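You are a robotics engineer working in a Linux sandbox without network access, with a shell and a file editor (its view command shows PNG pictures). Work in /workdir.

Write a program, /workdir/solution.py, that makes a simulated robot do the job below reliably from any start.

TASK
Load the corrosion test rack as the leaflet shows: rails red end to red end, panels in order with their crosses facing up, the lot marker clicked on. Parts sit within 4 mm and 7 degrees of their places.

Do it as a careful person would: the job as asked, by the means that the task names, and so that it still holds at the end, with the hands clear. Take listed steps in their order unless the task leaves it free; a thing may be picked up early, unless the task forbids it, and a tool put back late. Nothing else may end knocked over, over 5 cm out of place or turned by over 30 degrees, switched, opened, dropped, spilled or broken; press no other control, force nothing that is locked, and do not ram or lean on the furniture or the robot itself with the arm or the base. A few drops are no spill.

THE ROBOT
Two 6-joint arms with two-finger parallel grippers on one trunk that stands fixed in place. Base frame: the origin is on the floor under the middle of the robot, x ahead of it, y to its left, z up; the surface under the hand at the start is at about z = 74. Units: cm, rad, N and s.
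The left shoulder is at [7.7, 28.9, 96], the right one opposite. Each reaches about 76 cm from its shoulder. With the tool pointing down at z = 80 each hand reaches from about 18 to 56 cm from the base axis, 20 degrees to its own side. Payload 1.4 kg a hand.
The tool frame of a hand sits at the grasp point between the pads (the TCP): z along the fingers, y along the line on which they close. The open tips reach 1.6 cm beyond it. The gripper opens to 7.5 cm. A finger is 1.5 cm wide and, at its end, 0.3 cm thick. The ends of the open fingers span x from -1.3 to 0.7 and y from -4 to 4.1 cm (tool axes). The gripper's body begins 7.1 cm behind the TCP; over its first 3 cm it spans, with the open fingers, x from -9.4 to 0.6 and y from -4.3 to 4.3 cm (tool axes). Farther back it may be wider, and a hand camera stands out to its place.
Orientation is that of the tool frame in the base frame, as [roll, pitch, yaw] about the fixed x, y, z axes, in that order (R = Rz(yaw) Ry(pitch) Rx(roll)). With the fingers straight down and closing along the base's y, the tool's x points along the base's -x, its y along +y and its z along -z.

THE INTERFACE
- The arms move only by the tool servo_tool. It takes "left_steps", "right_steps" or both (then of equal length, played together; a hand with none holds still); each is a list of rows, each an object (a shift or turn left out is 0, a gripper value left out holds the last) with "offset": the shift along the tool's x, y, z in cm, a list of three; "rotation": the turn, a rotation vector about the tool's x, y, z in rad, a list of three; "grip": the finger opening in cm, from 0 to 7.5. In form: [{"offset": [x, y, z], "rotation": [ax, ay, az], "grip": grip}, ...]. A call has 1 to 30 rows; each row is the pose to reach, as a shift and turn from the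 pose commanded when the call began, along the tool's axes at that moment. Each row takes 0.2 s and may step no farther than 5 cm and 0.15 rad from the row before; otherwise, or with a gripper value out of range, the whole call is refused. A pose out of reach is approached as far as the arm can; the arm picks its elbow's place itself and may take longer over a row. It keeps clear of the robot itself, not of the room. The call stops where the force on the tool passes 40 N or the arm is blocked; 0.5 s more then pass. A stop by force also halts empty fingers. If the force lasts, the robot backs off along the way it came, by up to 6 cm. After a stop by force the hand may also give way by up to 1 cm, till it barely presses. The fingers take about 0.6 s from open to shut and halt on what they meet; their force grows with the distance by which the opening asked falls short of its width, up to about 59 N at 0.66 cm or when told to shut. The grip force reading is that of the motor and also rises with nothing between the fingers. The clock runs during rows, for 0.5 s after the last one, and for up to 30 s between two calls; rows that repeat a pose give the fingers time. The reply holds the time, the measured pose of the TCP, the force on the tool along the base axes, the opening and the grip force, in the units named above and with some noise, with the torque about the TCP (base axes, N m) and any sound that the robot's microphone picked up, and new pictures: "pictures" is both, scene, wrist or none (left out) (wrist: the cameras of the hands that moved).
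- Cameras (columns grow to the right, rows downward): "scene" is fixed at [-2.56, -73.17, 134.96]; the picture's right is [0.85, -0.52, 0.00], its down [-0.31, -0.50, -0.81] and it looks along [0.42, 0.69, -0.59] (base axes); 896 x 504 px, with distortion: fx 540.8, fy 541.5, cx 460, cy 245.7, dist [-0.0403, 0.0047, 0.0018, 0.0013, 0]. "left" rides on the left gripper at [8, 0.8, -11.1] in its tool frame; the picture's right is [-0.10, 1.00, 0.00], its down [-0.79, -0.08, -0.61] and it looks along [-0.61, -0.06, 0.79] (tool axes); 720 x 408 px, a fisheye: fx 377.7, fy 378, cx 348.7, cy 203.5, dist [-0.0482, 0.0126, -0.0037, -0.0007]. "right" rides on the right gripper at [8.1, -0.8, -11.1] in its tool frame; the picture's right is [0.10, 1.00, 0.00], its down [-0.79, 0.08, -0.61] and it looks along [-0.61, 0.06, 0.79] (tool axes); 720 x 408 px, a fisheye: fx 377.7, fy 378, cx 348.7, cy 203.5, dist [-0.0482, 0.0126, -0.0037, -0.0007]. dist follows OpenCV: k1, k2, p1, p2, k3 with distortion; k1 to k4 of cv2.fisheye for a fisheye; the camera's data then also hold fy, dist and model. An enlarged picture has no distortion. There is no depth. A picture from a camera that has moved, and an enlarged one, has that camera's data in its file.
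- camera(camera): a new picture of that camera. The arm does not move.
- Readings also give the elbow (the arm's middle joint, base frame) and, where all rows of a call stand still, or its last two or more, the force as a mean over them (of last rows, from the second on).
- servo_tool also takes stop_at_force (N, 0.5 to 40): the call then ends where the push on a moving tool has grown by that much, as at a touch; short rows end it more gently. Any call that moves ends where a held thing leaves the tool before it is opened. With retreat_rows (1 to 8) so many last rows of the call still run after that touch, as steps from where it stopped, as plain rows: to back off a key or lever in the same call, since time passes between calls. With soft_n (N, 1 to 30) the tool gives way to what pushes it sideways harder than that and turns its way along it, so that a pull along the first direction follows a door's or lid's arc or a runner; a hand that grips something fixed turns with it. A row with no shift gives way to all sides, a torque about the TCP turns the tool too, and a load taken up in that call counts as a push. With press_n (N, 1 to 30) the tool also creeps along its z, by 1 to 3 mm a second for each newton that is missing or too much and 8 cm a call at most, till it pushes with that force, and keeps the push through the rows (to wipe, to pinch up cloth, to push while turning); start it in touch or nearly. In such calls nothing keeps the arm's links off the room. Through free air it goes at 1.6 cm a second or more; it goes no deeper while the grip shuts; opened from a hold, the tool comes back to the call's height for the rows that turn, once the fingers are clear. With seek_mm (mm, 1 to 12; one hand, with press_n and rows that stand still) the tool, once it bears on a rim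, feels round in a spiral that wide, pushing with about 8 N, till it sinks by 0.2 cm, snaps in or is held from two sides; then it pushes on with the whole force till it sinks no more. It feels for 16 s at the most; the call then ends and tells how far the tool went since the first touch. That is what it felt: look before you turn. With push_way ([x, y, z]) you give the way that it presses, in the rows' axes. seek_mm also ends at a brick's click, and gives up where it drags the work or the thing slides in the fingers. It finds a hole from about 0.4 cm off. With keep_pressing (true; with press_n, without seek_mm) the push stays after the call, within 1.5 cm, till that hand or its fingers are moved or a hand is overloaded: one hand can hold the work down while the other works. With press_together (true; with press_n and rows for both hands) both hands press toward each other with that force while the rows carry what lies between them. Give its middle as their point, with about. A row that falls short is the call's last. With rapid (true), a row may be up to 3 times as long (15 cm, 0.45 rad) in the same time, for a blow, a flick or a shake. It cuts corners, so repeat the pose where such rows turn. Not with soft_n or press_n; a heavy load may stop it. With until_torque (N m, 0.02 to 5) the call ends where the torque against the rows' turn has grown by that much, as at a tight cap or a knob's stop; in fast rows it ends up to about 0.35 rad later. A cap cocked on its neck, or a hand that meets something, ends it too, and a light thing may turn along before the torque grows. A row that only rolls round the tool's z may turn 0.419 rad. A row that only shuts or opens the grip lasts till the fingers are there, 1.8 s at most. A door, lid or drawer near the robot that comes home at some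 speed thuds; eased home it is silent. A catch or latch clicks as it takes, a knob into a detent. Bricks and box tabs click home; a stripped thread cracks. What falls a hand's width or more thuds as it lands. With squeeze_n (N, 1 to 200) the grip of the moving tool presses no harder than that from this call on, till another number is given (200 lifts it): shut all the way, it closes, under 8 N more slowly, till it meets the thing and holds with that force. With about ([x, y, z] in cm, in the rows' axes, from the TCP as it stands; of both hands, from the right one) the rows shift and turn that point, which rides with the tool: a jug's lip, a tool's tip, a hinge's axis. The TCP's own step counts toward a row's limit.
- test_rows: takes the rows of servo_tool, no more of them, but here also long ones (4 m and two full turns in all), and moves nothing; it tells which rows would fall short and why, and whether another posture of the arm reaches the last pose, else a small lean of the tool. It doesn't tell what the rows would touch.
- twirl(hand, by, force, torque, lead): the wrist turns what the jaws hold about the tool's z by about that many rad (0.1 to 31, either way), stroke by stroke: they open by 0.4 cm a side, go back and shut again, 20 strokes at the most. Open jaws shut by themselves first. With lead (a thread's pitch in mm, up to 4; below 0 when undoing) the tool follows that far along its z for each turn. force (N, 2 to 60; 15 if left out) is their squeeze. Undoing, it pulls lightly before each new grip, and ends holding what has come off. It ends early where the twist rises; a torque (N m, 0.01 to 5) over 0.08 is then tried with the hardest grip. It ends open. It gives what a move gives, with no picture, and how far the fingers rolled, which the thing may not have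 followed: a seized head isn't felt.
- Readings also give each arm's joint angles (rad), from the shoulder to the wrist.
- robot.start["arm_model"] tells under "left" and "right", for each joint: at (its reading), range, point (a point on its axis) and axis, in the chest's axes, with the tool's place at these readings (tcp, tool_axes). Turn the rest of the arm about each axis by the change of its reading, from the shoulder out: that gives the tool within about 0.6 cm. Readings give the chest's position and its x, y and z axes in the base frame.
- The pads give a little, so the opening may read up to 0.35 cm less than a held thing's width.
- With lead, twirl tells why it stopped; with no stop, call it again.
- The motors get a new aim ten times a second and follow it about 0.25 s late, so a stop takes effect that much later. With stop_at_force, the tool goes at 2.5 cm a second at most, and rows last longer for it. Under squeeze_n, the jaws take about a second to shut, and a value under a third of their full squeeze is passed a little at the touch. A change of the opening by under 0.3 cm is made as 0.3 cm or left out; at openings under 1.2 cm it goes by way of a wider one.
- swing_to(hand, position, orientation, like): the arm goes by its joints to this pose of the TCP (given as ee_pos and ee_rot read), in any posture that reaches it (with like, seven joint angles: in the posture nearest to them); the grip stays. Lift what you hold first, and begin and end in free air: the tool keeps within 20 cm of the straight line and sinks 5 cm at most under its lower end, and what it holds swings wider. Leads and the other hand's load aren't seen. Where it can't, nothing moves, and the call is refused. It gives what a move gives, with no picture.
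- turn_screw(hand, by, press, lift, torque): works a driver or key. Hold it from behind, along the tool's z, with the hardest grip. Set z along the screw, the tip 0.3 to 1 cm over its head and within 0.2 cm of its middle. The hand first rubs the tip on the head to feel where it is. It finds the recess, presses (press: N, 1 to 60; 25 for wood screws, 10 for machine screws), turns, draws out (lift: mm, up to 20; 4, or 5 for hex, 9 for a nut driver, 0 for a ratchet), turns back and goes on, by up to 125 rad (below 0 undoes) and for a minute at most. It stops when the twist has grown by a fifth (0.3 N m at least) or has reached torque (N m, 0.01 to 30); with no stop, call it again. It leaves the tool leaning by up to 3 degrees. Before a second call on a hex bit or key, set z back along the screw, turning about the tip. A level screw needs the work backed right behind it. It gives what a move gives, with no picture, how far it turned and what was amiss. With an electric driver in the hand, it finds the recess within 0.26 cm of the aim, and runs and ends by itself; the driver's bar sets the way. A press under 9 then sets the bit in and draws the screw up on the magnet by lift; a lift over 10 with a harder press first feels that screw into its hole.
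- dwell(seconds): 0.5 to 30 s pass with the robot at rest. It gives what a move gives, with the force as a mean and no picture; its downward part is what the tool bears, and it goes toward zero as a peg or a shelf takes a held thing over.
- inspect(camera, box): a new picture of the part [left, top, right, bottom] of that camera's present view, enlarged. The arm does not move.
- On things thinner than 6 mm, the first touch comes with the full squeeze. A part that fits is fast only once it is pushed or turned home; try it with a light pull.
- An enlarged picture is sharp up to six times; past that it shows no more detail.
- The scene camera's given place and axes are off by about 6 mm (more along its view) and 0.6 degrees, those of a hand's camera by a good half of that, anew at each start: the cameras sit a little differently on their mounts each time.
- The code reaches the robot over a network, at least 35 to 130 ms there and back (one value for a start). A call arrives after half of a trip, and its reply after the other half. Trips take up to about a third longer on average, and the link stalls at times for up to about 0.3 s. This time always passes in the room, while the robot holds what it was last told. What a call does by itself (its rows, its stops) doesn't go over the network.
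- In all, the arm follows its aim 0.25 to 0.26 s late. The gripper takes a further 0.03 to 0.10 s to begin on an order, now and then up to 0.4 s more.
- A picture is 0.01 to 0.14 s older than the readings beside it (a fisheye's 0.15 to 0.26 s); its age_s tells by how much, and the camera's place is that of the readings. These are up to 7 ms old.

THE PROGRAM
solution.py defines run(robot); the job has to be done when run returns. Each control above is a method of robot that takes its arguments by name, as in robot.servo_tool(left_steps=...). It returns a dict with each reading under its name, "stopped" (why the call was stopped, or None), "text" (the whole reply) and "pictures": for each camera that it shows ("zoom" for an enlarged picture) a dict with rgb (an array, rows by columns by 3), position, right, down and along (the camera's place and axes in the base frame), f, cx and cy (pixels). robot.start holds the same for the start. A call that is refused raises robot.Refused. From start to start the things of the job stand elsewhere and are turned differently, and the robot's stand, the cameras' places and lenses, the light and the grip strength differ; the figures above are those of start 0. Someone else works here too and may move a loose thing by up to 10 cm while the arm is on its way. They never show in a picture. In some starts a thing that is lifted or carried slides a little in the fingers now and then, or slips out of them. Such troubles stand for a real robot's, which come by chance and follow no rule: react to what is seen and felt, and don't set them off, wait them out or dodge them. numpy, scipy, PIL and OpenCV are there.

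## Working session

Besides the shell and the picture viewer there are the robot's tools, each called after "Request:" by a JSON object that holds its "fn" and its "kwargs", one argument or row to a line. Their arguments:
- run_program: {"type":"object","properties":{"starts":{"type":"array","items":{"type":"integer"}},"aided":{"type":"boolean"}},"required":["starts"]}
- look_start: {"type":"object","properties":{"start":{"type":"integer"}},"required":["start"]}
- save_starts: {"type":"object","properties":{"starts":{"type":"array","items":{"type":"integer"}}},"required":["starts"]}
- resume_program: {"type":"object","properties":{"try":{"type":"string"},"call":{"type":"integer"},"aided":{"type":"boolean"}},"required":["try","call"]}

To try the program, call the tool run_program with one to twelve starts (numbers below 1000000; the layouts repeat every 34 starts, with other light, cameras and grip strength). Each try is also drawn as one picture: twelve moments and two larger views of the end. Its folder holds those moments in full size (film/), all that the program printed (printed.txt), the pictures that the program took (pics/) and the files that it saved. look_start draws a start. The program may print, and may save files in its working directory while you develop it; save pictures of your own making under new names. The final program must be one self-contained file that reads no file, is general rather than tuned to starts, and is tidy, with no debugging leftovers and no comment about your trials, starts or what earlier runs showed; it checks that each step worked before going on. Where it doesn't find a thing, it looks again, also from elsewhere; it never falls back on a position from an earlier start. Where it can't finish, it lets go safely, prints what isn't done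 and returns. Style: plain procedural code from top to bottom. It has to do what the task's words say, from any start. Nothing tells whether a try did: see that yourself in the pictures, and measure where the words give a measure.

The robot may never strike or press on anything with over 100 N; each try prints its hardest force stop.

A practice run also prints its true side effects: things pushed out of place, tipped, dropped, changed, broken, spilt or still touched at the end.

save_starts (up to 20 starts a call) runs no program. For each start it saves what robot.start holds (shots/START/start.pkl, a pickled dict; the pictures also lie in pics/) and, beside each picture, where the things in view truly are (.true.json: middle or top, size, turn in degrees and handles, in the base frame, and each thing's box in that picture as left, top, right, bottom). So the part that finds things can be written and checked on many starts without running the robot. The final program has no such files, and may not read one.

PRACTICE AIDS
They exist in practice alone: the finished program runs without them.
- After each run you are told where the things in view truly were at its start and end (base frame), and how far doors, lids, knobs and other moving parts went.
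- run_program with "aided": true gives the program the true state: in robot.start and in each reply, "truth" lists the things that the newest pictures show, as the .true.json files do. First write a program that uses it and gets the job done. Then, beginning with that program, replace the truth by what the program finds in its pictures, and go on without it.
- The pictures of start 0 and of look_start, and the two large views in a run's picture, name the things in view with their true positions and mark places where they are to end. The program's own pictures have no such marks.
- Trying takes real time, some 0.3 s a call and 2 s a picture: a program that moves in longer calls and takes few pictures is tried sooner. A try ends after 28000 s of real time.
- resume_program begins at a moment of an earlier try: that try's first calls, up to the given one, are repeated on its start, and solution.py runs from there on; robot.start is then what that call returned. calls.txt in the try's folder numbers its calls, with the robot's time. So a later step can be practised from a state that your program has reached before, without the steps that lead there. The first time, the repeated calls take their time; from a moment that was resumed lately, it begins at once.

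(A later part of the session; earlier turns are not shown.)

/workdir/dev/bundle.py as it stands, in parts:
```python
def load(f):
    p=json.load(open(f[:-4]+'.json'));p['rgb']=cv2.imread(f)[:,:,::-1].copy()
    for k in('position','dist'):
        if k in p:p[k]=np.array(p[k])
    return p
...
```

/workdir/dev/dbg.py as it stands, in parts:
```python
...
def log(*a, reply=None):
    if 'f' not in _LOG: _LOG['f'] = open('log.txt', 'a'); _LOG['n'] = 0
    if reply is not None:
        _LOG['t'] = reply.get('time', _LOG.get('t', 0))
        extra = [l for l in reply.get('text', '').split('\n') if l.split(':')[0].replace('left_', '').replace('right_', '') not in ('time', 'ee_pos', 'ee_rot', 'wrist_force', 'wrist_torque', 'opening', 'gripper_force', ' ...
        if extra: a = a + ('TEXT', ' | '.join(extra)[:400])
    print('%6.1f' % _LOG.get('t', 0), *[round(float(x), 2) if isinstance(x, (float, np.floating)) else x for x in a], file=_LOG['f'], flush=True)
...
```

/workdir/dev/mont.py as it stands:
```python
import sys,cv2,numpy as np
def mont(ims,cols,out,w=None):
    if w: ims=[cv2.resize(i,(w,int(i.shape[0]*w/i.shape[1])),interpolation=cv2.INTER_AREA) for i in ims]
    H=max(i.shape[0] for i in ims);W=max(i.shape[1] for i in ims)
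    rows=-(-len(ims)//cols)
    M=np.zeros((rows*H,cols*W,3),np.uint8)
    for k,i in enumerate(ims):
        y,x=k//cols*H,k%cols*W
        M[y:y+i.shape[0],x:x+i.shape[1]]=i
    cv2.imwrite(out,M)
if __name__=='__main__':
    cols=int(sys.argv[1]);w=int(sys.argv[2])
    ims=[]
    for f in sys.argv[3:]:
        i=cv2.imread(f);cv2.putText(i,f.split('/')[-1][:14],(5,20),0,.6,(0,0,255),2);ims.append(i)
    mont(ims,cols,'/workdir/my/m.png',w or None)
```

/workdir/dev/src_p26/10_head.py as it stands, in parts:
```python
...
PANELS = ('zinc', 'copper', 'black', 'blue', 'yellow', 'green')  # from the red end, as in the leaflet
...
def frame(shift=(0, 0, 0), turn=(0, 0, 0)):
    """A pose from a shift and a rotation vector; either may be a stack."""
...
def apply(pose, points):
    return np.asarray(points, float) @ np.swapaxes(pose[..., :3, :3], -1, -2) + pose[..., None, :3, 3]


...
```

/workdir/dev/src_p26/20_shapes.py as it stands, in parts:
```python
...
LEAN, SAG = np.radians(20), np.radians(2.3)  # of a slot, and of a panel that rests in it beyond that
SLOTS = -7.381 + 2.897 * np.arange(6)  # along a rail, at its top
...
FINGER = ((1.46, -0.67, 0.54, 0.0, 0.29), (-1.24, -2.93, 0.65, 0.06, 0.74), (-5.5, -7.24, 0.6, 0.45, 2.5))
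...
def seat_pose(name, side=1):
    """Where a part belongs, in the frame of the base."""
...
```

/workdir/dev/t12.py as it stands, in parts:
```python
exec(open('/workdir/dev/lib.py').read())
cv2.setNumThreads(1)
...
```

```bash
cd /workdir && for s in 45 35 136; do echo == $s; grep -E "STEP|SETBACK|peck|inserted|seat check|closing|hold " runs/039_start$s/log.txt | sed -n '/STEP copper/,/STEP black/p' | cut -c1-130 | awk '!/hold/ || /2$/'; done; grep -h -E "STEP (zinc|copper|black|blue|yellow|green) (pick|hand)" runs/03[0-9]_*/log.txt | awk '{for(i=1;i<=NF;i++) if ($i ~ /^\[/) {print $(i-1); break}}' | sort | uniq -c
```

```text
== 45
 302.2 STEP copper pick right 1.11 0.3 [ 0.    0.5  -0.87  0.   -1.66  7.01]
 318.0 closing copper [-0.08 -0.07  0.04  0.17 -0.02  0.05]
 322.7 STEP copper place right 0.17 None 
 336.3   hold copper [-0.    0.02  0.01 -0.07  0.28  0.05] spread 0.1 2
 349.9 peck [0.25 0.52 1.2 ] [-0.   -0.26  0.1 ]
 357.1 peck [0.14 0.79 1.6 ] [ 0.    0.26 -0.1 ]
 363.9 peck [0.02 0.24 1.6 ] [-0.   -0.52  0.2 ]
 371.0 peck [0.05 0.33 1.55] [ 0.    0.52 -0.2 ]
 377.8 inserted [-0.14  0.45  1.76] [ 1.75 -1.08  0.68]
 380.8 SETBACK the copper did not go in
 380.8 STEP copper place right 0.17 None 
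 389.8   hold copper [-0.    0.03 -0.01 -0.17  0.4   0.14] spread 0.1 2
 402.8 peck [-0.01  0.49  1.58] [-0.   -0.26  0.1 ]
 409.6 peck [0.03 0.57 1.55] [ 0.    0.26 -0.1 ]
 415.1 peck [0.02 0.18 1.76] [-0.   -0.53  0.19]
 422.2 peck [0.09 0.49 1.51] [ 0.    0.53 -0.19]
 429.0 inserted [-0.13  0.47  1.78] [ 1.67 -1.2   0.65]
 432.0 SETBACK the copper did not go in
 432.0 STEP copper place right 0.17 None 
 440.7   hold copper [ 0.7   0.    0.88 -0.02 21.66  0.06] spread 0.07 2
 447.4 SETBACK the copper or the base has shifted
 449.7 STEP copper hand over right 10.0 0.3 [0.   0.71 0.71 0.   0.8  0.6 ]
 488.6 closing copper [-0.05 -0.03  0.01 -0.17 -0.14  0.24]
 500.5 STEP copper hand over left 4.89 0.3 [ 0.    0.26 -0.97  0.   -0.18  7.09]
 527.7 closing copper [-0.19 -0.11  0.13  0.02 -0.1   0.52]
 539.2 STEP copper place right 0.23 None 
 554.0   hold copper [-0.16  0.    0.18 -0.04 -0.45  0.06] spread 0.06 2
 574.5 inserted [ 0.02 -0.01  0.05] [ 0.04  0.12 -0.  ]
 579.9 seat check copper True [-0.02 -0.   -0.04] 0.42 spread 0.13 2
 579.9 STEP black pick right 0.47 0.3 [ 0.    0.26 -0.97  0.   -0.18  7.09]
== 35
 280.3 STEP copper pick left 1.91 5.0 [ 0.5   0.   -0.87 -0.35  0.    7.01]
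 308.8 closing copper [ 0.01 -0.03  0.05 -0.14  0.    0.18]
 313.9 STEP copper place left 0.88 None 
 331.3   hold copper [-0.06  0.01 -0.03  0.05  2.41 -0.02] spread 0.1 2
 356.5 peck [0.71 0.1  1.23] [-0.   -0.26  0.1 ]
 364.9 peck [0.73 0.06 1.1 ] [ 0.    0.26 -0.1 ]
 374.7 inserted [-0.17  0.35  0.53] [ 0.56 -0.68 -0.21]
 380.5 seat check copper True [0.46 0.39 0.29] 2.5 spread 0.16 2
 380.5 SETBACK the copper does not sit right
 380.5 STEP copper pick left 0.59 0.3 [ 0.    0.5  -0.87  0.   -0.35  7.01]
 398.9 closing copper [ 0.07  0.06  0.03 -0.3  -0.37  0.16]
 403.8 STEP copper place left 0.11 None 
 416.6   hold copper [ 0.03 -0.01 -0.25 -0.09  0.8  -0.01] spread 0.05 2
 435.8 inserted [-0.04  0.04 -0.04] [-0.16  0.04 -0.09]
 441.2 seat check copper True [ 0.08 -0.02 -0.04] 0.32 spread 0.12 2
 441.2 STEP black pick right 2.84 5.0 [-0.64 -0.   -0.77  1.37  0.    8.03]
== 136
 363.1 STEP copper pick right 0.85 0.3 [ 0.    0.71 -0.71  0.   -1.8   6.9 ]
 382.2 closing copper [ 0.08  0.08  0.1   0.2  -0.23  0.18]
 386.9 STEP copper place right 0.13 None 
 401.2   hold copper [ 0.02  0.01  0.04  0.03 -0.01  0.  ] spread 0.07 2
 417.6 inserted [0.01 0.58 0.5 ] [ 1.21  0.01 -0.42]
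 423.4 seat check copper True [ 0.32  0.32 -0.  ] 8.18 spread 0.14 2
 423.4 SETBACK the copper does not sit right
 423.4 STEP copper pick left 0.53 0.3 [ 0.    0.26 -0.97  0.   -0.18  7.09]
 454.5 closing copper [ 0.14 -0.    0.05  0.01  0.27  0.33]
 459.3 STEP copper place left 0.14 None 
 472.2   hold copper [ 0.22 -0.   -0.27 -0.11  0.24 -0.  ] spread 0.05 2
 494.8 inserted [-0.02  0.01  0.06] [ 0.1   0.02 -0.15]
 500.3 seat check copper True [ 0.04 -0.03 -0.04] 0.27 spread 0.1 2
 500.3 STEP black pick right 0.47 0.3 [ 0.    0.26 -0.97  0.   -0.18  7.09]
    262 0.3
     71 5.0
```

```bash
cd /workdir && awk '$1>=330 && $1<=357' runs/039_start45/log.txt | grep -v locate | cut -c1-140; awk '$1>=405 && $1<=424' runs/039_start136/log.txt | grep -v locate| cut -c1-140
```

```text
 331.3   servo right 4 F [-0.4  0.   1.1] op 0.18 lag [-0.12  0.04  0.03  0.37  0.21  0.05]
 331.3  snap 58 look right cpu 73.26 wall 626.69
 336.3   servo left 19 F [-1.6 -0.9  1.4] op 7.44 lag [-0.08 -0.01 -0.06  0.18  0.12  0.06]
 336.3  snap 59 look left cpu 73.66 wall 639.03
 336.3  zoom left 0.77 [-0.05 -0.02  0.04]
 336.3  snap 60 zoom left cpu 74.07 wall 641.92
 336.3   match copper edges 0.66 0.65 104.0 colours 0.6 109 [-0.12 -0.   -0.02  0.01  0.28 -0.09]
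 336.3   hold copper [-0.    0.02  0.01 -0.07  0.28  0.05] spread 0.1 2
 336.3    marks copper [None, 0.012, None, 0.015]
 336.3   match base edges 0.74 0.74 1283.0 colours 0.97 59 [ 0.   -0.01  0.    0.    0.   -0.02]
 342.2   servo left 19 F [ 0.6  0.5 -1.5] op 7.44 lag [ 0.14  0.03 -0.12 -0.13  0.11 -0.22]
 342.2 stage 1 [-0.12 -0.28  1.18] [-0.38  0.28  0.33] error 0.31
 343.2   servo right 1 F [ 1.3  4.9 -1.2] op 0.18 lag [-0.13 -0.03 -0.08  0.08  0.15  0.13]
 344.2   servo right 1 F [-0.7  0.8 -0.1] op 0.18 lag [-0.05  0.02  0.    0.18  0.17  0.18]
 345.1   servo right 1 F [-0.5  0.3  0.3] op 0.18 lag [0.04 0.06 0.08 0.15 0.06 0.04]
 345.1  snap 61 look right cpu 74.89 wall 658.48
 345.1   match copper edges 0.72 0.72 61.0 colours 0.55 44 [-0.   -0.01  0.01 -0.01  0.02 -0.01]
 345.1   hold copper [-0.    0.01  0.   -0.06  0.29  0.04] spread 0.45 1
 345.1   match base edges 0.77 0.77 906.0 colours 1.0 19 [ 0.01 -0.01  0.    0.    0.    0.01]
 345.1 stage 2 [-0.    0.02  0.09] [-0.09  0.18 -0.  ] error 0.02
 347.2   servo right 3 F [-0.5 -0.1 -0.3] op 0.18 lag [ 0.03  0.01 -0.01  0.05  0.03 -0.01]
 348.5   servo right 3 F [-0.7  6.8  7.8] op 0.18 lag [ 0.1   0.1   0.3  -0.12 -0.26  0.42]
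 349.9   servo right 3 F [-2.3  4.6 14.3] op 0.18 lag [ 0.35  0.02  0.68 -0.45 -1.25  0.64]
 349.9 peck [0.25 0.52 1.2 ] [-0.   -0.26  0.1 ]
 351.7   servo right 5 F [ 1.5 -1.  -2.5] op 0.18 lag [ 0.15 -0.05 -0.12 -0.08 -0.3   0.1 ]
 351.7  snap 62 look right cpu 75.51 wall 681.12
 351.7   match base edges 0.76 0.76 833.0 colours 1.0 17 [ 0.04 -0.01  0.    0.    0.   -0.15]
 353.4   servo right 2 F [ 0.7  3.6 -1. ] op 0.18 lag [ 0.07  0.1  -0.08 -0.02 -0.36 -0.51]
 354.4   servo right 1 F [ 1.   2.6 -1.1] op 0.18 lag [ 0.03  0.08 -0.02  0.2  -0.04 -0.21]
 355.8   servo right 3 F [1.3 5.  6.4] op 0.18 lag [ 0.09  0.16  0.25  0.22 -0.15  0.14]
 408.6   servo left 24 F [ 1.8  2.6 -0.5] op 1.41 lag [-0.    0.01 -0.2  -0.3  -0.02  0.17]
 408.6 stage 1 [-0.09 -0.24  1.33] [-0.29  0.2   0.52] error 0.26
 409.6   servo right 1 F [0.5 1.3 0. ] op 0.22 lag [-0.15  0.04  0.05  0.03  0.55  0.14]
 410.6   servo right 1 F [ 0.5  1.7 -0.2] op 0.22 lag [-0.07 -0.08 -0.15  0.13 -0.07  0.19]
 411.5   servo right 1 F [0.  0.3 0.2] op 0.22 lag [-0.05  0.02 -0.05  0.13 -0.07  0.08]
 411.5  snap 58 look right cpu 97.65 wall 765.32
 411.5   match copper edges 0.78 0.79 54.0 colours 1.0 29 [ 0.   -0.01  0.01 -0.02  0.    0.04]
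 411.5   hold copper [ 0.02 -0.01  0.04  0.02 -0.02 -0.04] spread 0.53 1
 411.5   match base edges 0.76 0.76 625.0 colours 1.0 14 [ 0.02 -0.01  0.    0.    0.   -0.01]
 411.5 stage 2 [-0.03 -0.06 -0.03] [0.06 0.04 0.13] error 0.07
 413.5   servo right 3 F [-0.8  0.8  0.9] op 0.22 lag [ 0.1   0.03  0.11 -0.   -0.19  0.01]
 414.9   servo right 3 F [-0.5  0.8  0.9] op 0.22 lag [ 0.09  0.02  0.05 -0.06 -0.21 -0.09]
 416.3   servo right 3 F [-1.3 -1.   1.2] op 0.22 lag [ 0.19 -0.03  0.09  0.08 -0.28  0.03]
 417.6   servo right 3 F [-2.5  1.2  5.2] op 0.22 lag [ 0.35  0.1   0.43  0.02 -1.16 -0.07]
 417.6  snap 59 look right cpu 98.23 wall 779.03
 417.6   match copper edges 0.83 0.83 54.0 colours 0.93 29 [ 0.    0.01  0.    0.02 -0.   -0.  ]
 417.6   hold copper [ 0.01 -0.    0.04  0.01 -0.02 -0.02] spread 0.54 1
 417.6   match base edges 0.76 0.76 716.0 colours 1.0 17 [-0.01 -0.    0.    0.    0.   -0.02]
 417.6 inserted [0.01 0.58 0.5 ] [ 1.21  0.01 -0.42]
 420.2 grip right 1.2 None op 1.23 F [0.2 0.9 1.9] 0.0
 421.8   servo right 4 F [ 0.9  0.1 -0.8] op 1.23 lag [ 0.2  -0.05 -0.15 -0.11  0.13 -0.24]
 423.4   servo right 4 F [-2.6 -5.7 -1. ] op 1.23 lag [ 0.16  0.07  0.02 -0.01 -0.14  0.02]
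 423.4  snap 60 look right cpu 98.74 wall 790.56
 423.4  zoom scene 0.77 [-0.02  0.17  0.01]
 423.4  snap 61 zoom scene cpu 99.12 wall 791.87
 423.4   match base edges 0.73 0.73 1242.0 colours 1.0 36 [-0.01 -0.    0.    0.    0.   -0.01]
 423.4   match copper edges 0.61 0.75 194.0 colours 0.8 189 [ 0.86  0.29  0.04 -0.6  -7.54  3.21]
 423.4 seat check copper True [ 0.32  0.32 -0.  ] 8.18 spread 0.14 2
 423.4 SETBACK the copper does not sit right
 423.4 STEP copper pick left 0.53 0.3 [ 0.    0.26 -0.97  0.   -0.18  7.09]
```

```bash
cd /workdir && grep -E "snap" runs/039_start45/log.txt | awk '$1>=370 && $1<=442' | cut -c1-40 | tr '\n' ';'; ./sm 039 45:60 45:61 45:66 45:68 136:59 136:61
```

```text
 372.8  snap 65 look right cpu 77.3 wall; 377.8  snap 66 look right cpu 77.87 wal; 382.1  snap 67 look right cpu 78.52 wal; 384.1  snap 68 look right cpu 79.16 wal; 389.8  snap 69 look left cpu 79.51 wall; 389.8  snap 70 zoom left cpu 79.87 wall; 399.4  snap 71 look right cpu 81.0 wall; 404.4  snap 72 look right cpu 81.6 wall; 411.2  snap 73 look right cpu 82.21 wal; 416.7  snap 74 look right cpu 82.79 wal; 423.9  snap 75 look right cpu 83.37 wal; 429.0  snap 76 look right cpu 83.94 wal; 433.3  snap 77 look right cpu 84.53 wal; 435.2  snap 78 look right cpu 85.14 wal; 440.7  snap 79 look left cpu 85.51 wall; 440.7  snap 80 zoom left cpu 85.94 wall;
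```

View /workdir/my/m.png

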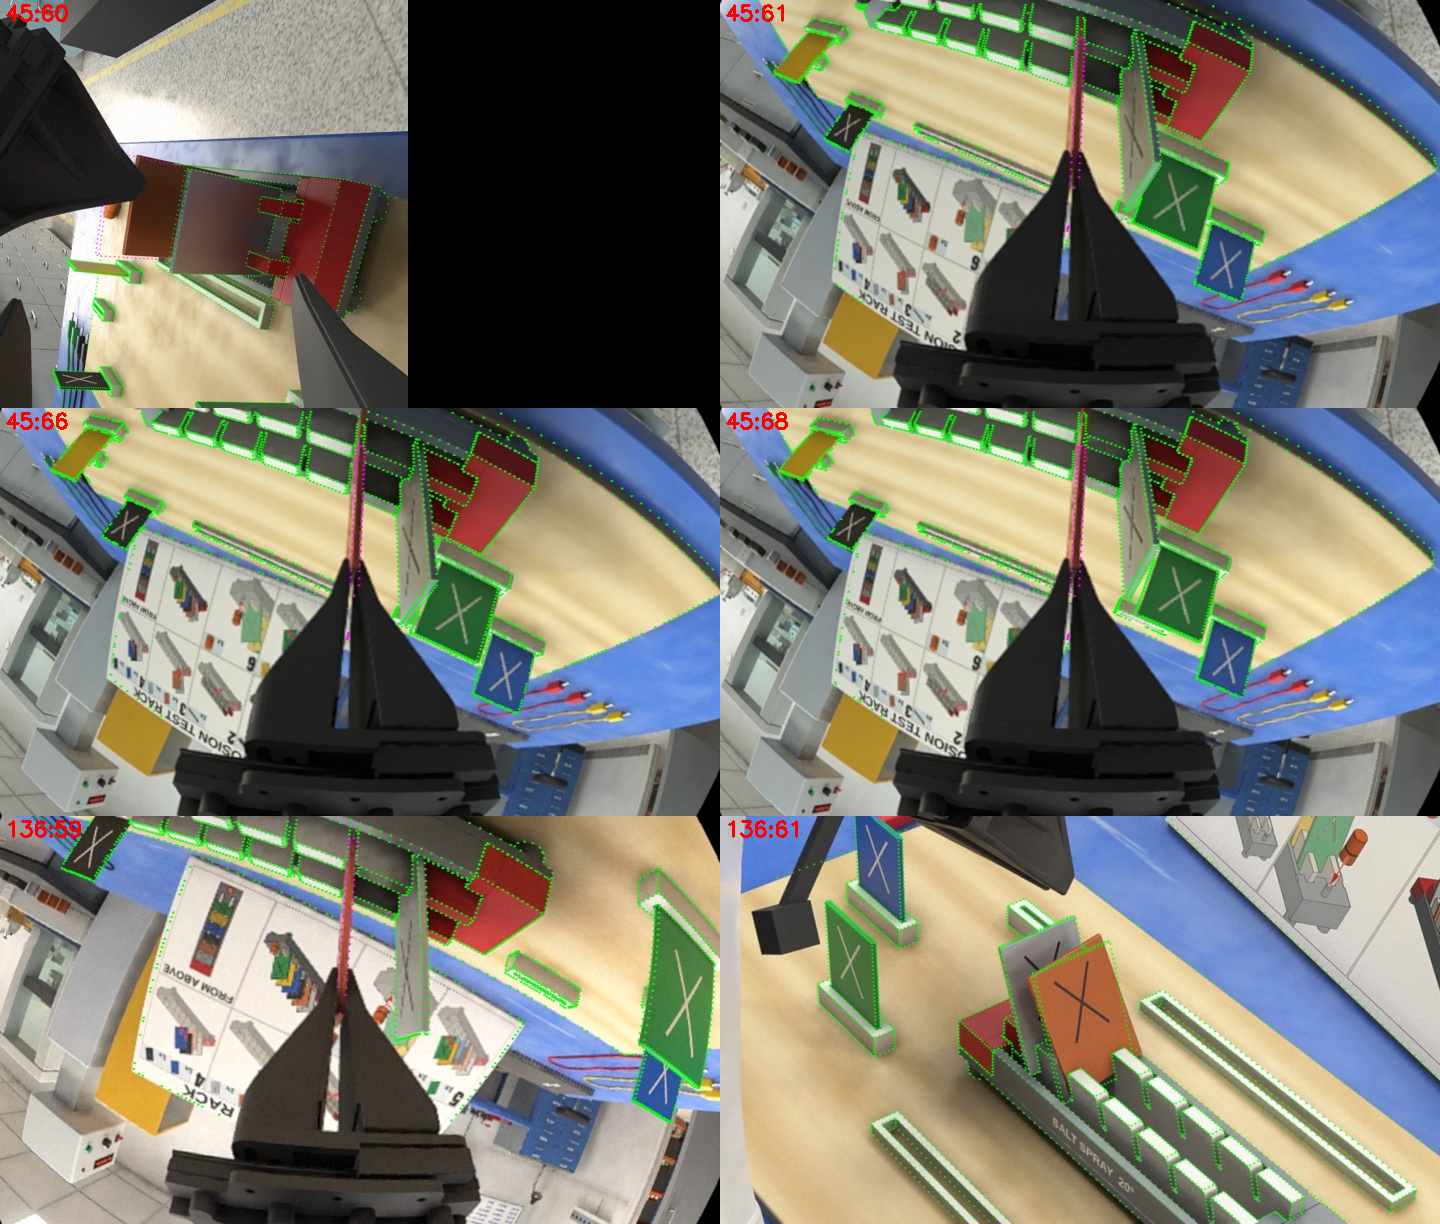

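```bash
cd /workdir && du -sh runs; df -h . | tail -1; ls runs/02[0-9]_*/s001.pkl runs/03*/s001.pkl 2>/dev/null | wc -l; cat dev/dbg.py; sed -n '/^def follow/,/^def feel_along/p' src/40_motion.py; grep -n "^RACK_\|^SLOT\|^LEAN\|SAG" src/10_head.py src/20_shapes.py
```

```text
17G	runs
/dev/vda        252G   19G   63G  23% /
75
import pickle as _pk, time as _tm
np.set_printoptions(precision=2, suppress=True, linewidth=200)
_LOG = {}
def log(*a, reply=None):
    if 'f' not in _LOG: _LOG['f'] = open('log.txt', 'a'); _LOG['n'] = 0
    if reply is not None:
        _LOG['t'] = reply.get('time', _LOG.get('t', 0))
        extra = [l for l in reply.get('text', '').split('\n') if l.split(':')[0].replace('left_', '').replace('right_', '') not in ('time', 'ee_pos', 'ee_rot', 'wrist_force', 'wrist_torque', 'opening', 'gripper_force', 'joint angles', 'elbow', 'chest position', 'chest axes', 'mean force', '') and 'joints allow' not in l]
        if extra: a = a + ('TEXT', ' | '.join(extra)[:400])
    print('%6.1f' % _LOG.get('t', 0), *[round(float(x), 2) if isinstance(x, (float, np.floating)) else x for x in a], file=_LOG['f'], flush=True)
def snap(tag, view):
    _LOG['n'] = _LOG.get('n', 0) + 1
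    im = view['rgb'][:, :, ::-1].copy()
    st = RANDOM.bit_generator.state
    for movers, col in (([t for t in THINGS.values() if not t['hand']], (0, 255, 0)), ([t for t in THINGS.values() if t['hand']], (255, 0, 255))):
        if movers:
            for u in project(view, visible_edges(view, movers)[0]): cv2.circle(im, (int(u[0] * 16 + .5), int(u[1] * 16 + .5)), 8, col, -1, cv2.LINE_AA, 4)
    cv2.imwrite('s%03d.jpg' % _LOG['n'], im)
    strip = lambda d: {k: v for k, v in d.items() if k not in ('shape', 'smooth', 'maps', 'colours', 'robot', 'rgb')}
    _pk.dump(dict(arms=ARMS, state={k: (strip(v) if k == 'scene' else v) for k, v in STATE.items() if k != 'robot'}, things={n: strip(t) for n, t in THINGS.items()}, view=strip(view), png=cv2.imencode('.png', view['rgb'])[1]), open('s%03d.pkl' % _LOG['n'], 'wb'))
    log(' snap', _LOG['n'], tag, view['camera'], 'cpu', _tm.process_time(), 'wall', _tm.time() - _LOG.setdefault('w', _tm.time()))
def report():
    for n, t in THINGS.items(): log('THING', n, middle_of(t), turn_of(t['pose']) * 57.3, t['sure'], t['votes'])
def accuracy(name):
    T = _LOG.get('truth')
    if not T or 'base' not in THINGS or name == 'base': return
    t = THINGS[name]
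    mid = lambda t: apply(t['pose'], [(t['shape']['points'].min(0) + t['shape']['points'].max(0)) / 2])[0]
    key = 'rail' if name in RAILS else name + ' ' if name in PANELS else name
    c = [np.array(x['centre']) for x in T if key in x['name'] and 'plug' not in x['name'] and 'lead' not in x['name']]
    b = [np.array(x['centre']) for x in T if 'rack base' in x['name']]
    if c and b:
        c = min(c, key=lambda p: norm(p - mid(t)))
        err = (mid(t) - mid(THINGS['base']) - 0.05 * Z) - (c - b[0])
        log('  ACC', name, err, 'tool', err @ tool_pose(t['hand'])[:3, :3], 'baseerr', mid(THINGS['base']) - b[0])
class _Robot:
    def __init__(self, r): self._r = r; self.start = r.start; self.Refused = r.Refused
    def __getattr__(self, k):
        def call(**a):
            r = getattr(self._r, k)(**a)
            if k == 'camera' and r.get('truth'): _LOG['truth'] = r['truth']['things'] if isinstance(r['truth'], dict) else r['truth']
            return r
        return call
_run = run
def run(robot):
    import resource
    try: _run(_Robot(robot))
    finally: log('RSS', resource.getrusage(resource.RUSAGE_SELF).ru_maxrss // 1024, 'cpu', _tm.process_time())
def follow(hand, path, share=0.1, **options):
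    """Plays a list of poses, given as readings, keeps track of the pose that is commanded, and tells whether it got through.

    The given share of the arm's lag at the end is made up for in the moves that follow."""
    arm, load = ARMS[hand], load_of(hand)
    for first in range(0, len(path), 28):
        part = np.array(path[first:first + 28])
        rows = rows_for(hand, part)
        reply = note(STATE['robot'].servo_tool(**{hand + '_steps': rows + rows[-1:]}, **options))
        log('  servo', hand, len(rows), 'F', arm['force'], 'op', arm['opening'], 'lag', change_of(part[-1], arm['read']) * [1, 1, 1, 57, 57, 57], reply=reply)  #DBG
        stopped = reply['stopped'] or 'out of reach' in reply['text']
        if stopped:
            passed = np.array([pose for a, b in zip([arm['order'], *part], part) for pose in line(a, b, 0.05)])
            distances, angles = apart(passed, arm['read'])
            nearest = (distances + 10 * angles).argmin()
            arm['order'] = passed[nearest] if distances[nearest] < 0.6 and angles[nearest] < 0.03 else arm['read']
        else:
            arm['order'] = moved(part[-1], share * (first + 28 >= len(path)) * change_of(part[-1], arm['read']))
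        if load and is_empty(hand, THINGS[load]['width']):
            lose(load)
        if stopped:
            return False
    return True


def line(start, goal, step=1.5):
    change = change_of(start, goal)
    count = int(max(1, np.ceil(norm(change[:3]) / step), np.ceil(norm(change[3:]) / min(0.08, step / 10))))
    return [moved(start, change * (k + 1) / count) for k in range(count)]


def move_line(hand, goal, step=1.5, **options):
    return follow(hand, line(ARMS[hand]['order'], reading_for(hand, goal), step), **options)


def feel_along(hand, goals, slack=0.45):
src/20_shapes.py:7:LEAN, SAG = np.radians(20), np.radians(2.3)  # of a slot, and of a panel that rests in it beyond that
src/20_shapes.py:8:SLOTS = -7.381 + 2.897 * np.arange(6)  # along a rail, at its top
src/20_shapes.py:9:SLOT_FLOOR, RACK_FLOOR, RACK_TOP, PEG_X = 1.34, 1.55, 3.4, 11.4
```

```bash
cd /workdir && cat > dev/st1.py <<'EOF'
import glob,re,sys,numpy as np,collections
P='zinc copper black blue yellow green'.split();rows=[]
num=lambda s:[float(x) for x in re.findall(r'-?\d+\.\d*(?:e-?\d+)?',s)]
for f in sorted(glob.glob('/workdir/runs/%s_*/log.txt'%sys.argv[1])):
    cur=None;g=None
    for l in open(f):
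        w=l.split()
        if len(w)>3 and w[1]=='STEP':
            if w[2] in P and w[3] in('pick','hand'):
                a=num(l[l.index('['):]);g=(float(l[:l.index('[')].split()[-1]),tuple(np.round(a[:3],1)+0))
            cur=dict(run=f.split('/')[3],t=w[0],name=w[2],g=g,do=w[3],peck=0,bad='',sw=0) if w[2] in P and w[3] in('place','rest') else None
            if cur:rows.append(cur)
        elif cur and len(w)>1:
            if w[1]=='peck':cur['peck']+=1
            if w[1]=='inserted':cur['ins']=num(l[l.index('['):])
            if w[1]=='hold':cur['hold']=num(l[l.index('['):])[:6]
            if w[1]=='SETBACK' and not cur['bad']:cur['bad']=' '.join(w[2:])
R=[r for r in rows if 'ins' in r];print(len(rows),len(R))
by=collections.defaultdict(list)
for r in R:by[r['g']].append(r)
for g,v in sorted(by.items()):
    y=np.array([r['ins'][1] for r in v]);z=np.array([r['ins'][2] for r in v])
    print(g[0],*g[1],'n',len(v),'bad',sum(bool(r['bad']) for r in v),'y rms %.2f max %.2f  z>.3: %d'%(np.sqrt((y*y).mean()),np.abs(y).max(),(z>.3).sum()))
for r in R:
    if r['bad'] or r['ins'][2]>.3:print(r['run'],r['t'],r['name'],r['do'],r['g'][0],*r['g'][1],r['ins'][:3],'hold',r['hold'][0],r['hold'][2],r['hold'][4],r['peck'],r['bad'][:34])
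EOF
python3 dev/st1.py '0[23][0-9]' | cut -c1-150
```

```text
481 426
0.3 0.0 -0.9 -0.5 n 8 bad 0 y rms 0.12 max 0.23  z>.3: 0
0.3 0.0 -0.7 -0.7 n 8 bad 0 y rms 0.06 max 0.11  z>.3: 0
0.3 0.0 -0.5 -0.9 n 37 bad 1 y rms 0.07 max 0.15  z>.3: 0
0.3 0.0 -0.3 -1.0 n 17 bad 1 y rms 0.07 max 0.11  z>.3: 1
0.3 0.0 0.0 -1.0 n 38 bad 1 y rms 0.06 max 0.16  z>.3: 0
0.3 0.0 0.3 -1.0 n 82 bad 1 y rms 0.08 max 0.18  z>.3: 1
0.3 0.0 0.5 -0.9 n 111 bad 5 y rms 0.11 max 0.47  z>.3: 4
0.3 0.0 0.7 -0.7 n 42 bad 2 y rms 0.14 max 0.58  z>.3: 2
0.3 0.0 0.9 -0.5 n 10 bad 3 y rms 0.16 max 0.35  z>.3: 3
5.0 -1.0 0.0 0.0 n 3 bad 0 y rms 0.07 max 0.09  z>.3: 0
5.0 -0.9 0.0 -0.4 n 1 bad 1 y rms 0.18 max 0.18  z>.3: 0
5.0 -0.9 0.0 -0.3 n 5 bad 1 y rms 0.04 max 0.08  z>.3: 0
5.0 -0.7 0.0 -0.7 n 4 bad 0 y rms 0.05 max 0.08  z>.3: 0
5.0 -0.6 0.0 -0.8 n 3 bad 0 y rms 0.08 max 0.09  z>.3: 1
5.0 -0.5 0.0 -0.9 n 19 bad 7 y rms 0.09 max 0.26  z>.3: 7
5.0 -0.3 0.0 -1.0 n 21 bad 1 y rms 0.06 max 0.14  z>.3: 1
5.0 0.0 0.0 -1.0 n 4 bad 0 y rms 0.07 max 0.14  z>.3: 0
5.0 0.3 0.0 -1.0 n 2 bad 1 y rms 0.28 max 0.35  z>.3: 1
5.0 0.5 0.0 -0.9 n 5 bad 2 y rms 0.16 max 0.35  z>.3: 2
5.0 0.6 0.0 -0.8 n 3 bad 0 y rms 0.05 max 0.08  z>.3: 0
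5.0 0.7 0.0 -0.7 n 2 bad 0 y rms 0.10 max 0.12  z>.3: 0
5.0 0.9 0.0 -0.3 n 1 bad 0 y rms 0.01 max 0.01  z>.3: 0
020_start40 238.9 copper place 0.3 0.0 0.9 -0.5 [-0.0, 0.16, 0.4] hold 0.03 0.28 -0.83 0 the copper did not go in
020_start40 276.7 copper place 0.3 0.0 0.9 -0.5 [0.04, 0.25, 0.35] hold 0.03 0.29 -0.87 0 the copper did not go in
020_start40 364.2 black place 0.3 0.0 0.5 -0.9 [0.03, 0.1, 0.41] hold 0.25 0.18 0.37 0 the black did not go in
020_start46 444.1 green place 0.3 0.0 0.5 -0.9 [-0.03, 0.11, -0.02] hold 0.07 -0.08 0.26 0 there is no way to bring the marke
021_start54 397.7 black rest 5.0 -0.3 0.0 -1.0 [-0.2, -0.05, 1.58] hold -0.09 -0.19 0.67 0 the black did not go in
023_start55 859.5 green place 0.3 0.0 0.9 -0.5 [0.05, 0.35, 0.52] hold 0.08 0.12 0.28 0 the green does not sit right
023_start58 426.1 copper place 0.3 0.0 -0.5 -0.9 [0.04, -0.02, 0.08] hold -0.02 -0.06 -0.36 0 there is no way to bring the black
023_start61 544.3 yellow place 0.3 0.0 -0.3 -1.0 [0.21, -0.09, 1.58] hold -0.11 -0.07 0.15 0 the yellow did not go in
023_start66 434.3 blue place 0.3 0.0 0.7 -0.7 [0.03, 0.36, 0.58] hold -0.05 0.06 -0.39 0 the blue does not sit right
023_start81 537.9 yellow place 0.3 0.0 0.3 -1.0 [-0.02, 0.14, 1.35] hold 0.09 0.02 -3.61 0 the yellow did not go in
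027_start92 366.6 copper place 5.0 -0.9 0.0 -0.3 [-0.09, -0.08, -0.02] hold -0.01 -0.34 0.64 0 there is no way to bring the black
030_start123 777.2 yellow place 0.3 0.0 0.5 -0.9 [0.02, -0.04, 0.47] hold 0.01 -0.0 -0.14 0 
030_start126 618.9 black place 5.0 -0.9 0.0 -0.4 [-0.19, -0.18, 0.08] hold 0.04 0.0 0.21 0 the black does not sit right
031_start9 995.0 blue place 0.3 0.0 0.5 -0.9 [-0.08, -0.01, -0.07] hold -0.02 0.08 0.23 0 the blue does not sit right
033_start35 299.6 copper place 5.0 0.5 0.0 -0.9 [0.04, 0.07, 1.5] hold -0.05 0.07 3.43 0 the copper did not go in
033_start35 414.1 black place 5.0 -0.6 0.0 -0.8 [-0.14, 0.05, 0.34] hold 0.02 -0.14 0.02 0 
037_start105 398.1 black rest 5.0 -0.5 0.0 -0.9 [-0.08, -0.07, 1.5] hold -0.36 0.33 5.99 0 the black did not go in
037_start105 431.3 black rest 5.0 -0.5 0.0 -0.9 [-0.15, 0.05, 1.51] hold -0.38 0.34 5.11 0 the black did not go in
037_start105 464.4 black rest 5.0 -0.5 0.0 -0.9 [-0.13, 0.09, 1.51] hold -0.37 0.32 5.33 0 the black did not go in
037_start105 507.8 black rest 5.0 -0.5 0.0 -0.9 [-0.12, 0.07, 1.52] hold -0.35 0.3 5.41 0 the black did not go in
037_start105 539.8 black rest 5.0 -0.5 0.0 -0.9 [-0.16, 0.0, 1.51] hold -0.3 0.22 3.62 0 the black did not go in
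037_start105 629.6 black place 5.0 0.3 0.0 -1.0 [0.15, -0.35, 1.14] hold 0.05 -0.04 0.24 0 the black did not go in
037_start45 908.7 yellow place 0.3 0.0 0.0 -1.0 [-0.07, -0.05, 0.05] hold 0.08 0.43 -2.33 0 the yellow does not sit right
039_start105 381.5 black rest 5.0 -0.5 0.0 -0.9 [0.19, 0.26, 0.89] hold -0.31 0.32 5.58 2 the black did not go in
039_start105 436.5 black rest 5.0 -0.5 0.0 -0.9 [0.28, -0.07, 0.91] hold -0.26 0.28 5.92 2 the black did not go in
039_start136 386.9 copper place 0.3 0.0 0.7 -0.7 [0.01, 0.58, 0.5] hold 0.01 0.04 -0.02 0 the copper does not sit right
039_start35 313.9 copper place 5.0 0.5 0.0 -0.9 [-0.17, 0.35, 0.53] hold -0.03 -0.01 2.44 2 the copper does not sit right
039_start45 322.7 copper place 0.3 0.0 0.5 -0.9 [-0.14, 0.45, 1.76] hold -0.0 -0.0 0.31 4 the copper did not go in
039_start45 380.8 copper place 0.3 0.0 0.5 -0.9 [-0.13, 0.47, 1.78] hold -0.01 -0.02 0.44 4 the copper did not go in
```

```bash
cd /workdir && cat > dev/st2.py <<'EOF'
exec(open('/workdir/dev/lib.py').read())
import collections
num=lambda s:[float(x) for x in re.findall(r'-?\d+\.\d*(?:e-?\d+)?',s)]
cuts=np.array(FINGER[::-1]).T;pts=[]
for z in np.arange(-5.5,1.46,.1):
    x0,x1,y0,y1=(np.interp(z,cuts[0],r) for r in cuts[1:])
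    pts+=[(x,s*(2.45+y0),z) for x in np.arange(x0,x1,.1) for s in(-1,1)]
pts=np.array(pts)
for f in sorted(glob.glob('/workdir/runs/0[23][0-9]_*/log.txt')):
    L=open(f).read().split('\n');n=0;step=''
    for i,l in enumerate(L):
        w=l.split()
        if len(w)>2 and w[1]=='snap':n=int(w[2])
        if len(w)>3 and w[1]=='STEP':step=w[2]
        if len(w)>2 and w[1]=='inserted' and step in PANELS:
            try:d=pickle.load(open(f[:-7]+'s%03d.pkl'%n,'rb'))
            except:continue
            t=d['things'][step]
            if t['width']<4:continue
            base=d['things']['base']['pose'];P=inv(base)@t['pose'];k=np.argmin(np.abs(SLOTS+.6-P[0,3]+ (P[2,3]-2.94)*-np.tan(LEAN)))
            seat=seat_pose(PANELS[k])@frame(turn=np.pi*Z*(P[0,0]<0));tool=base@seat@t['grasp'];best=(9,0)
            for o in PANELS:
                if o!=step and o in d['things']:
                    q=apply(inv(d['things'][o]['pose'])@tool,pts);out=np.maximum(np.abs(q[:,0])-.15,q[:,2]-7.5)
                    near=np.abs(q[:,1])<4
                    if near.any():
                        j=np.where(near,out,9).argmin();inn=near&(out<0)
                        best=min(best,(out[j],(np.abs(pts[inn,1]).min()-2.5) if inn.any() else 9))
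            nxt=[x for x in L[i:i+25] if 'SETBACK' in x or 'STEP' in x]
            print(f.split('/')[3],step,'appr',*np.round((seat@t['grasp'])[:3,2][[0,2]],1),'cam',np.round((seat@t['grasp'])[0,0],1),'gap %.2f side %.2f'%best,'z',num(l[l.index('['):])[2],'BAD' if nxt and 'SETBACK' in nxt[0] else '')
EOF
python3 dev/st2.py | awk '$9<0.6 || /BAD/' | sort -k9,9n | cut -c1-100
```

```text
037_start105 black appr 0.6 -0.8 cam 0.8 gap -0.15 side 0.00 z 1.14 BAD
030_start71 copper appr 0.3 -0.9 cam 0.9 gap -0.08 side 0.01 z -0.0 
031_start9 yellow appr 0.3 -0.9 cam 0.9 gap -0.08 side 0.01 z 0.04 
032_start8 black appr 0.9 -0.4 cam -0.4 gap -0.03 side 0.15 z 0.07 
020_start42 green appr 0.1 -1.0 cam 1.0 gap 0.59 side 9.00 z 0.05 
020_start52 yellow appr 0.1 -1.0 cam 1.0 gap 0.59 side 9.00 z -0.07 
020_start64 black appr 0.1 -1.0 cam 1.0 gap 0.59 side 9.00 z 0.05 
021_start53 green appr 0.1 -1.0 cam 1.0 gap 0.59 side 9.00 z -0.02 
023_start62 green appr 0.1 -1.0 cam 1.0 gap 0.59 side 9.00 z 0.02 
023_start66 green appr 0.1 -1.0 cam 1.0 gap 0.59 side 9.00 z -0.02 
033_start120 green appr 0.1 -1.0 cam 1.0 gap 0.59 side 9.00 z -0.05 
033_start41 green appr 0.1 -1.0 cam 1.0 gap 0.59 side 9.00 z 0.02 
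037_start49 green appr 0.1 -1.0 cam 1.0 gap 0.59 side 9.00 z 0.02 
037_start98 black appr 0.1 -1.0 cam 1.0 gap 0.59 side 9.00 z -0.02 
039_start154 green appr 0.1 -1.0 cam 1.0 gap 0.59 side 9.00 z -0.01 
033_start35 copper appr 0.8 -0.6 cam -0.6 gap 0.63 side 9.00 z 1.5 BAD
037_start105 black appr 0.8 -0.6 cam -0.6 gap 0.63 side 9.00 z 1.5 BAD
037_start105 black appr 0.8 -0.6 cam -0.6 gap 0.63 side 9.00 z 1.51 BAD
037_start105 black appr 0.8 -0.6 cam -0.6 gap 0.63 side 9.00 z 1.51 BAD
037_start105 black appr 0.8 -0.6 cam -0.6 gap 0.63 side 9.00 z 1.51 BAD
037_start105 black appr 0.8 -0.6 cam -0.6 gap 0.63 side 9.00 z 1.52 BAD
039_start105 black appr 0.8 -0.6 cam -0.6 gap 0.63 side 9.00 z 0.89 BAD
039_start105 black appr 0.8 -0.6 cam -0.6 gap 0.63 side 9.00 z 0.91 BAD
039_start35 copper appr 0.8 -0.6 cam -0.6 gap 0.63 side 9.00 z 0.53 BAD
021_start54 black appr 0.6 -0.8 cam -0.8 gap 1.38 side 9.00 z 1.58 BAD
030_start126 black appr -0.7 -0.7 cam 0.7 gap 2.31 side 9.00 z 0.08 BAD
027_start92 copper appr -0.8 -0.6 cam -0.6 gap 2.86 side 9.00 z -0.02 BAD
```

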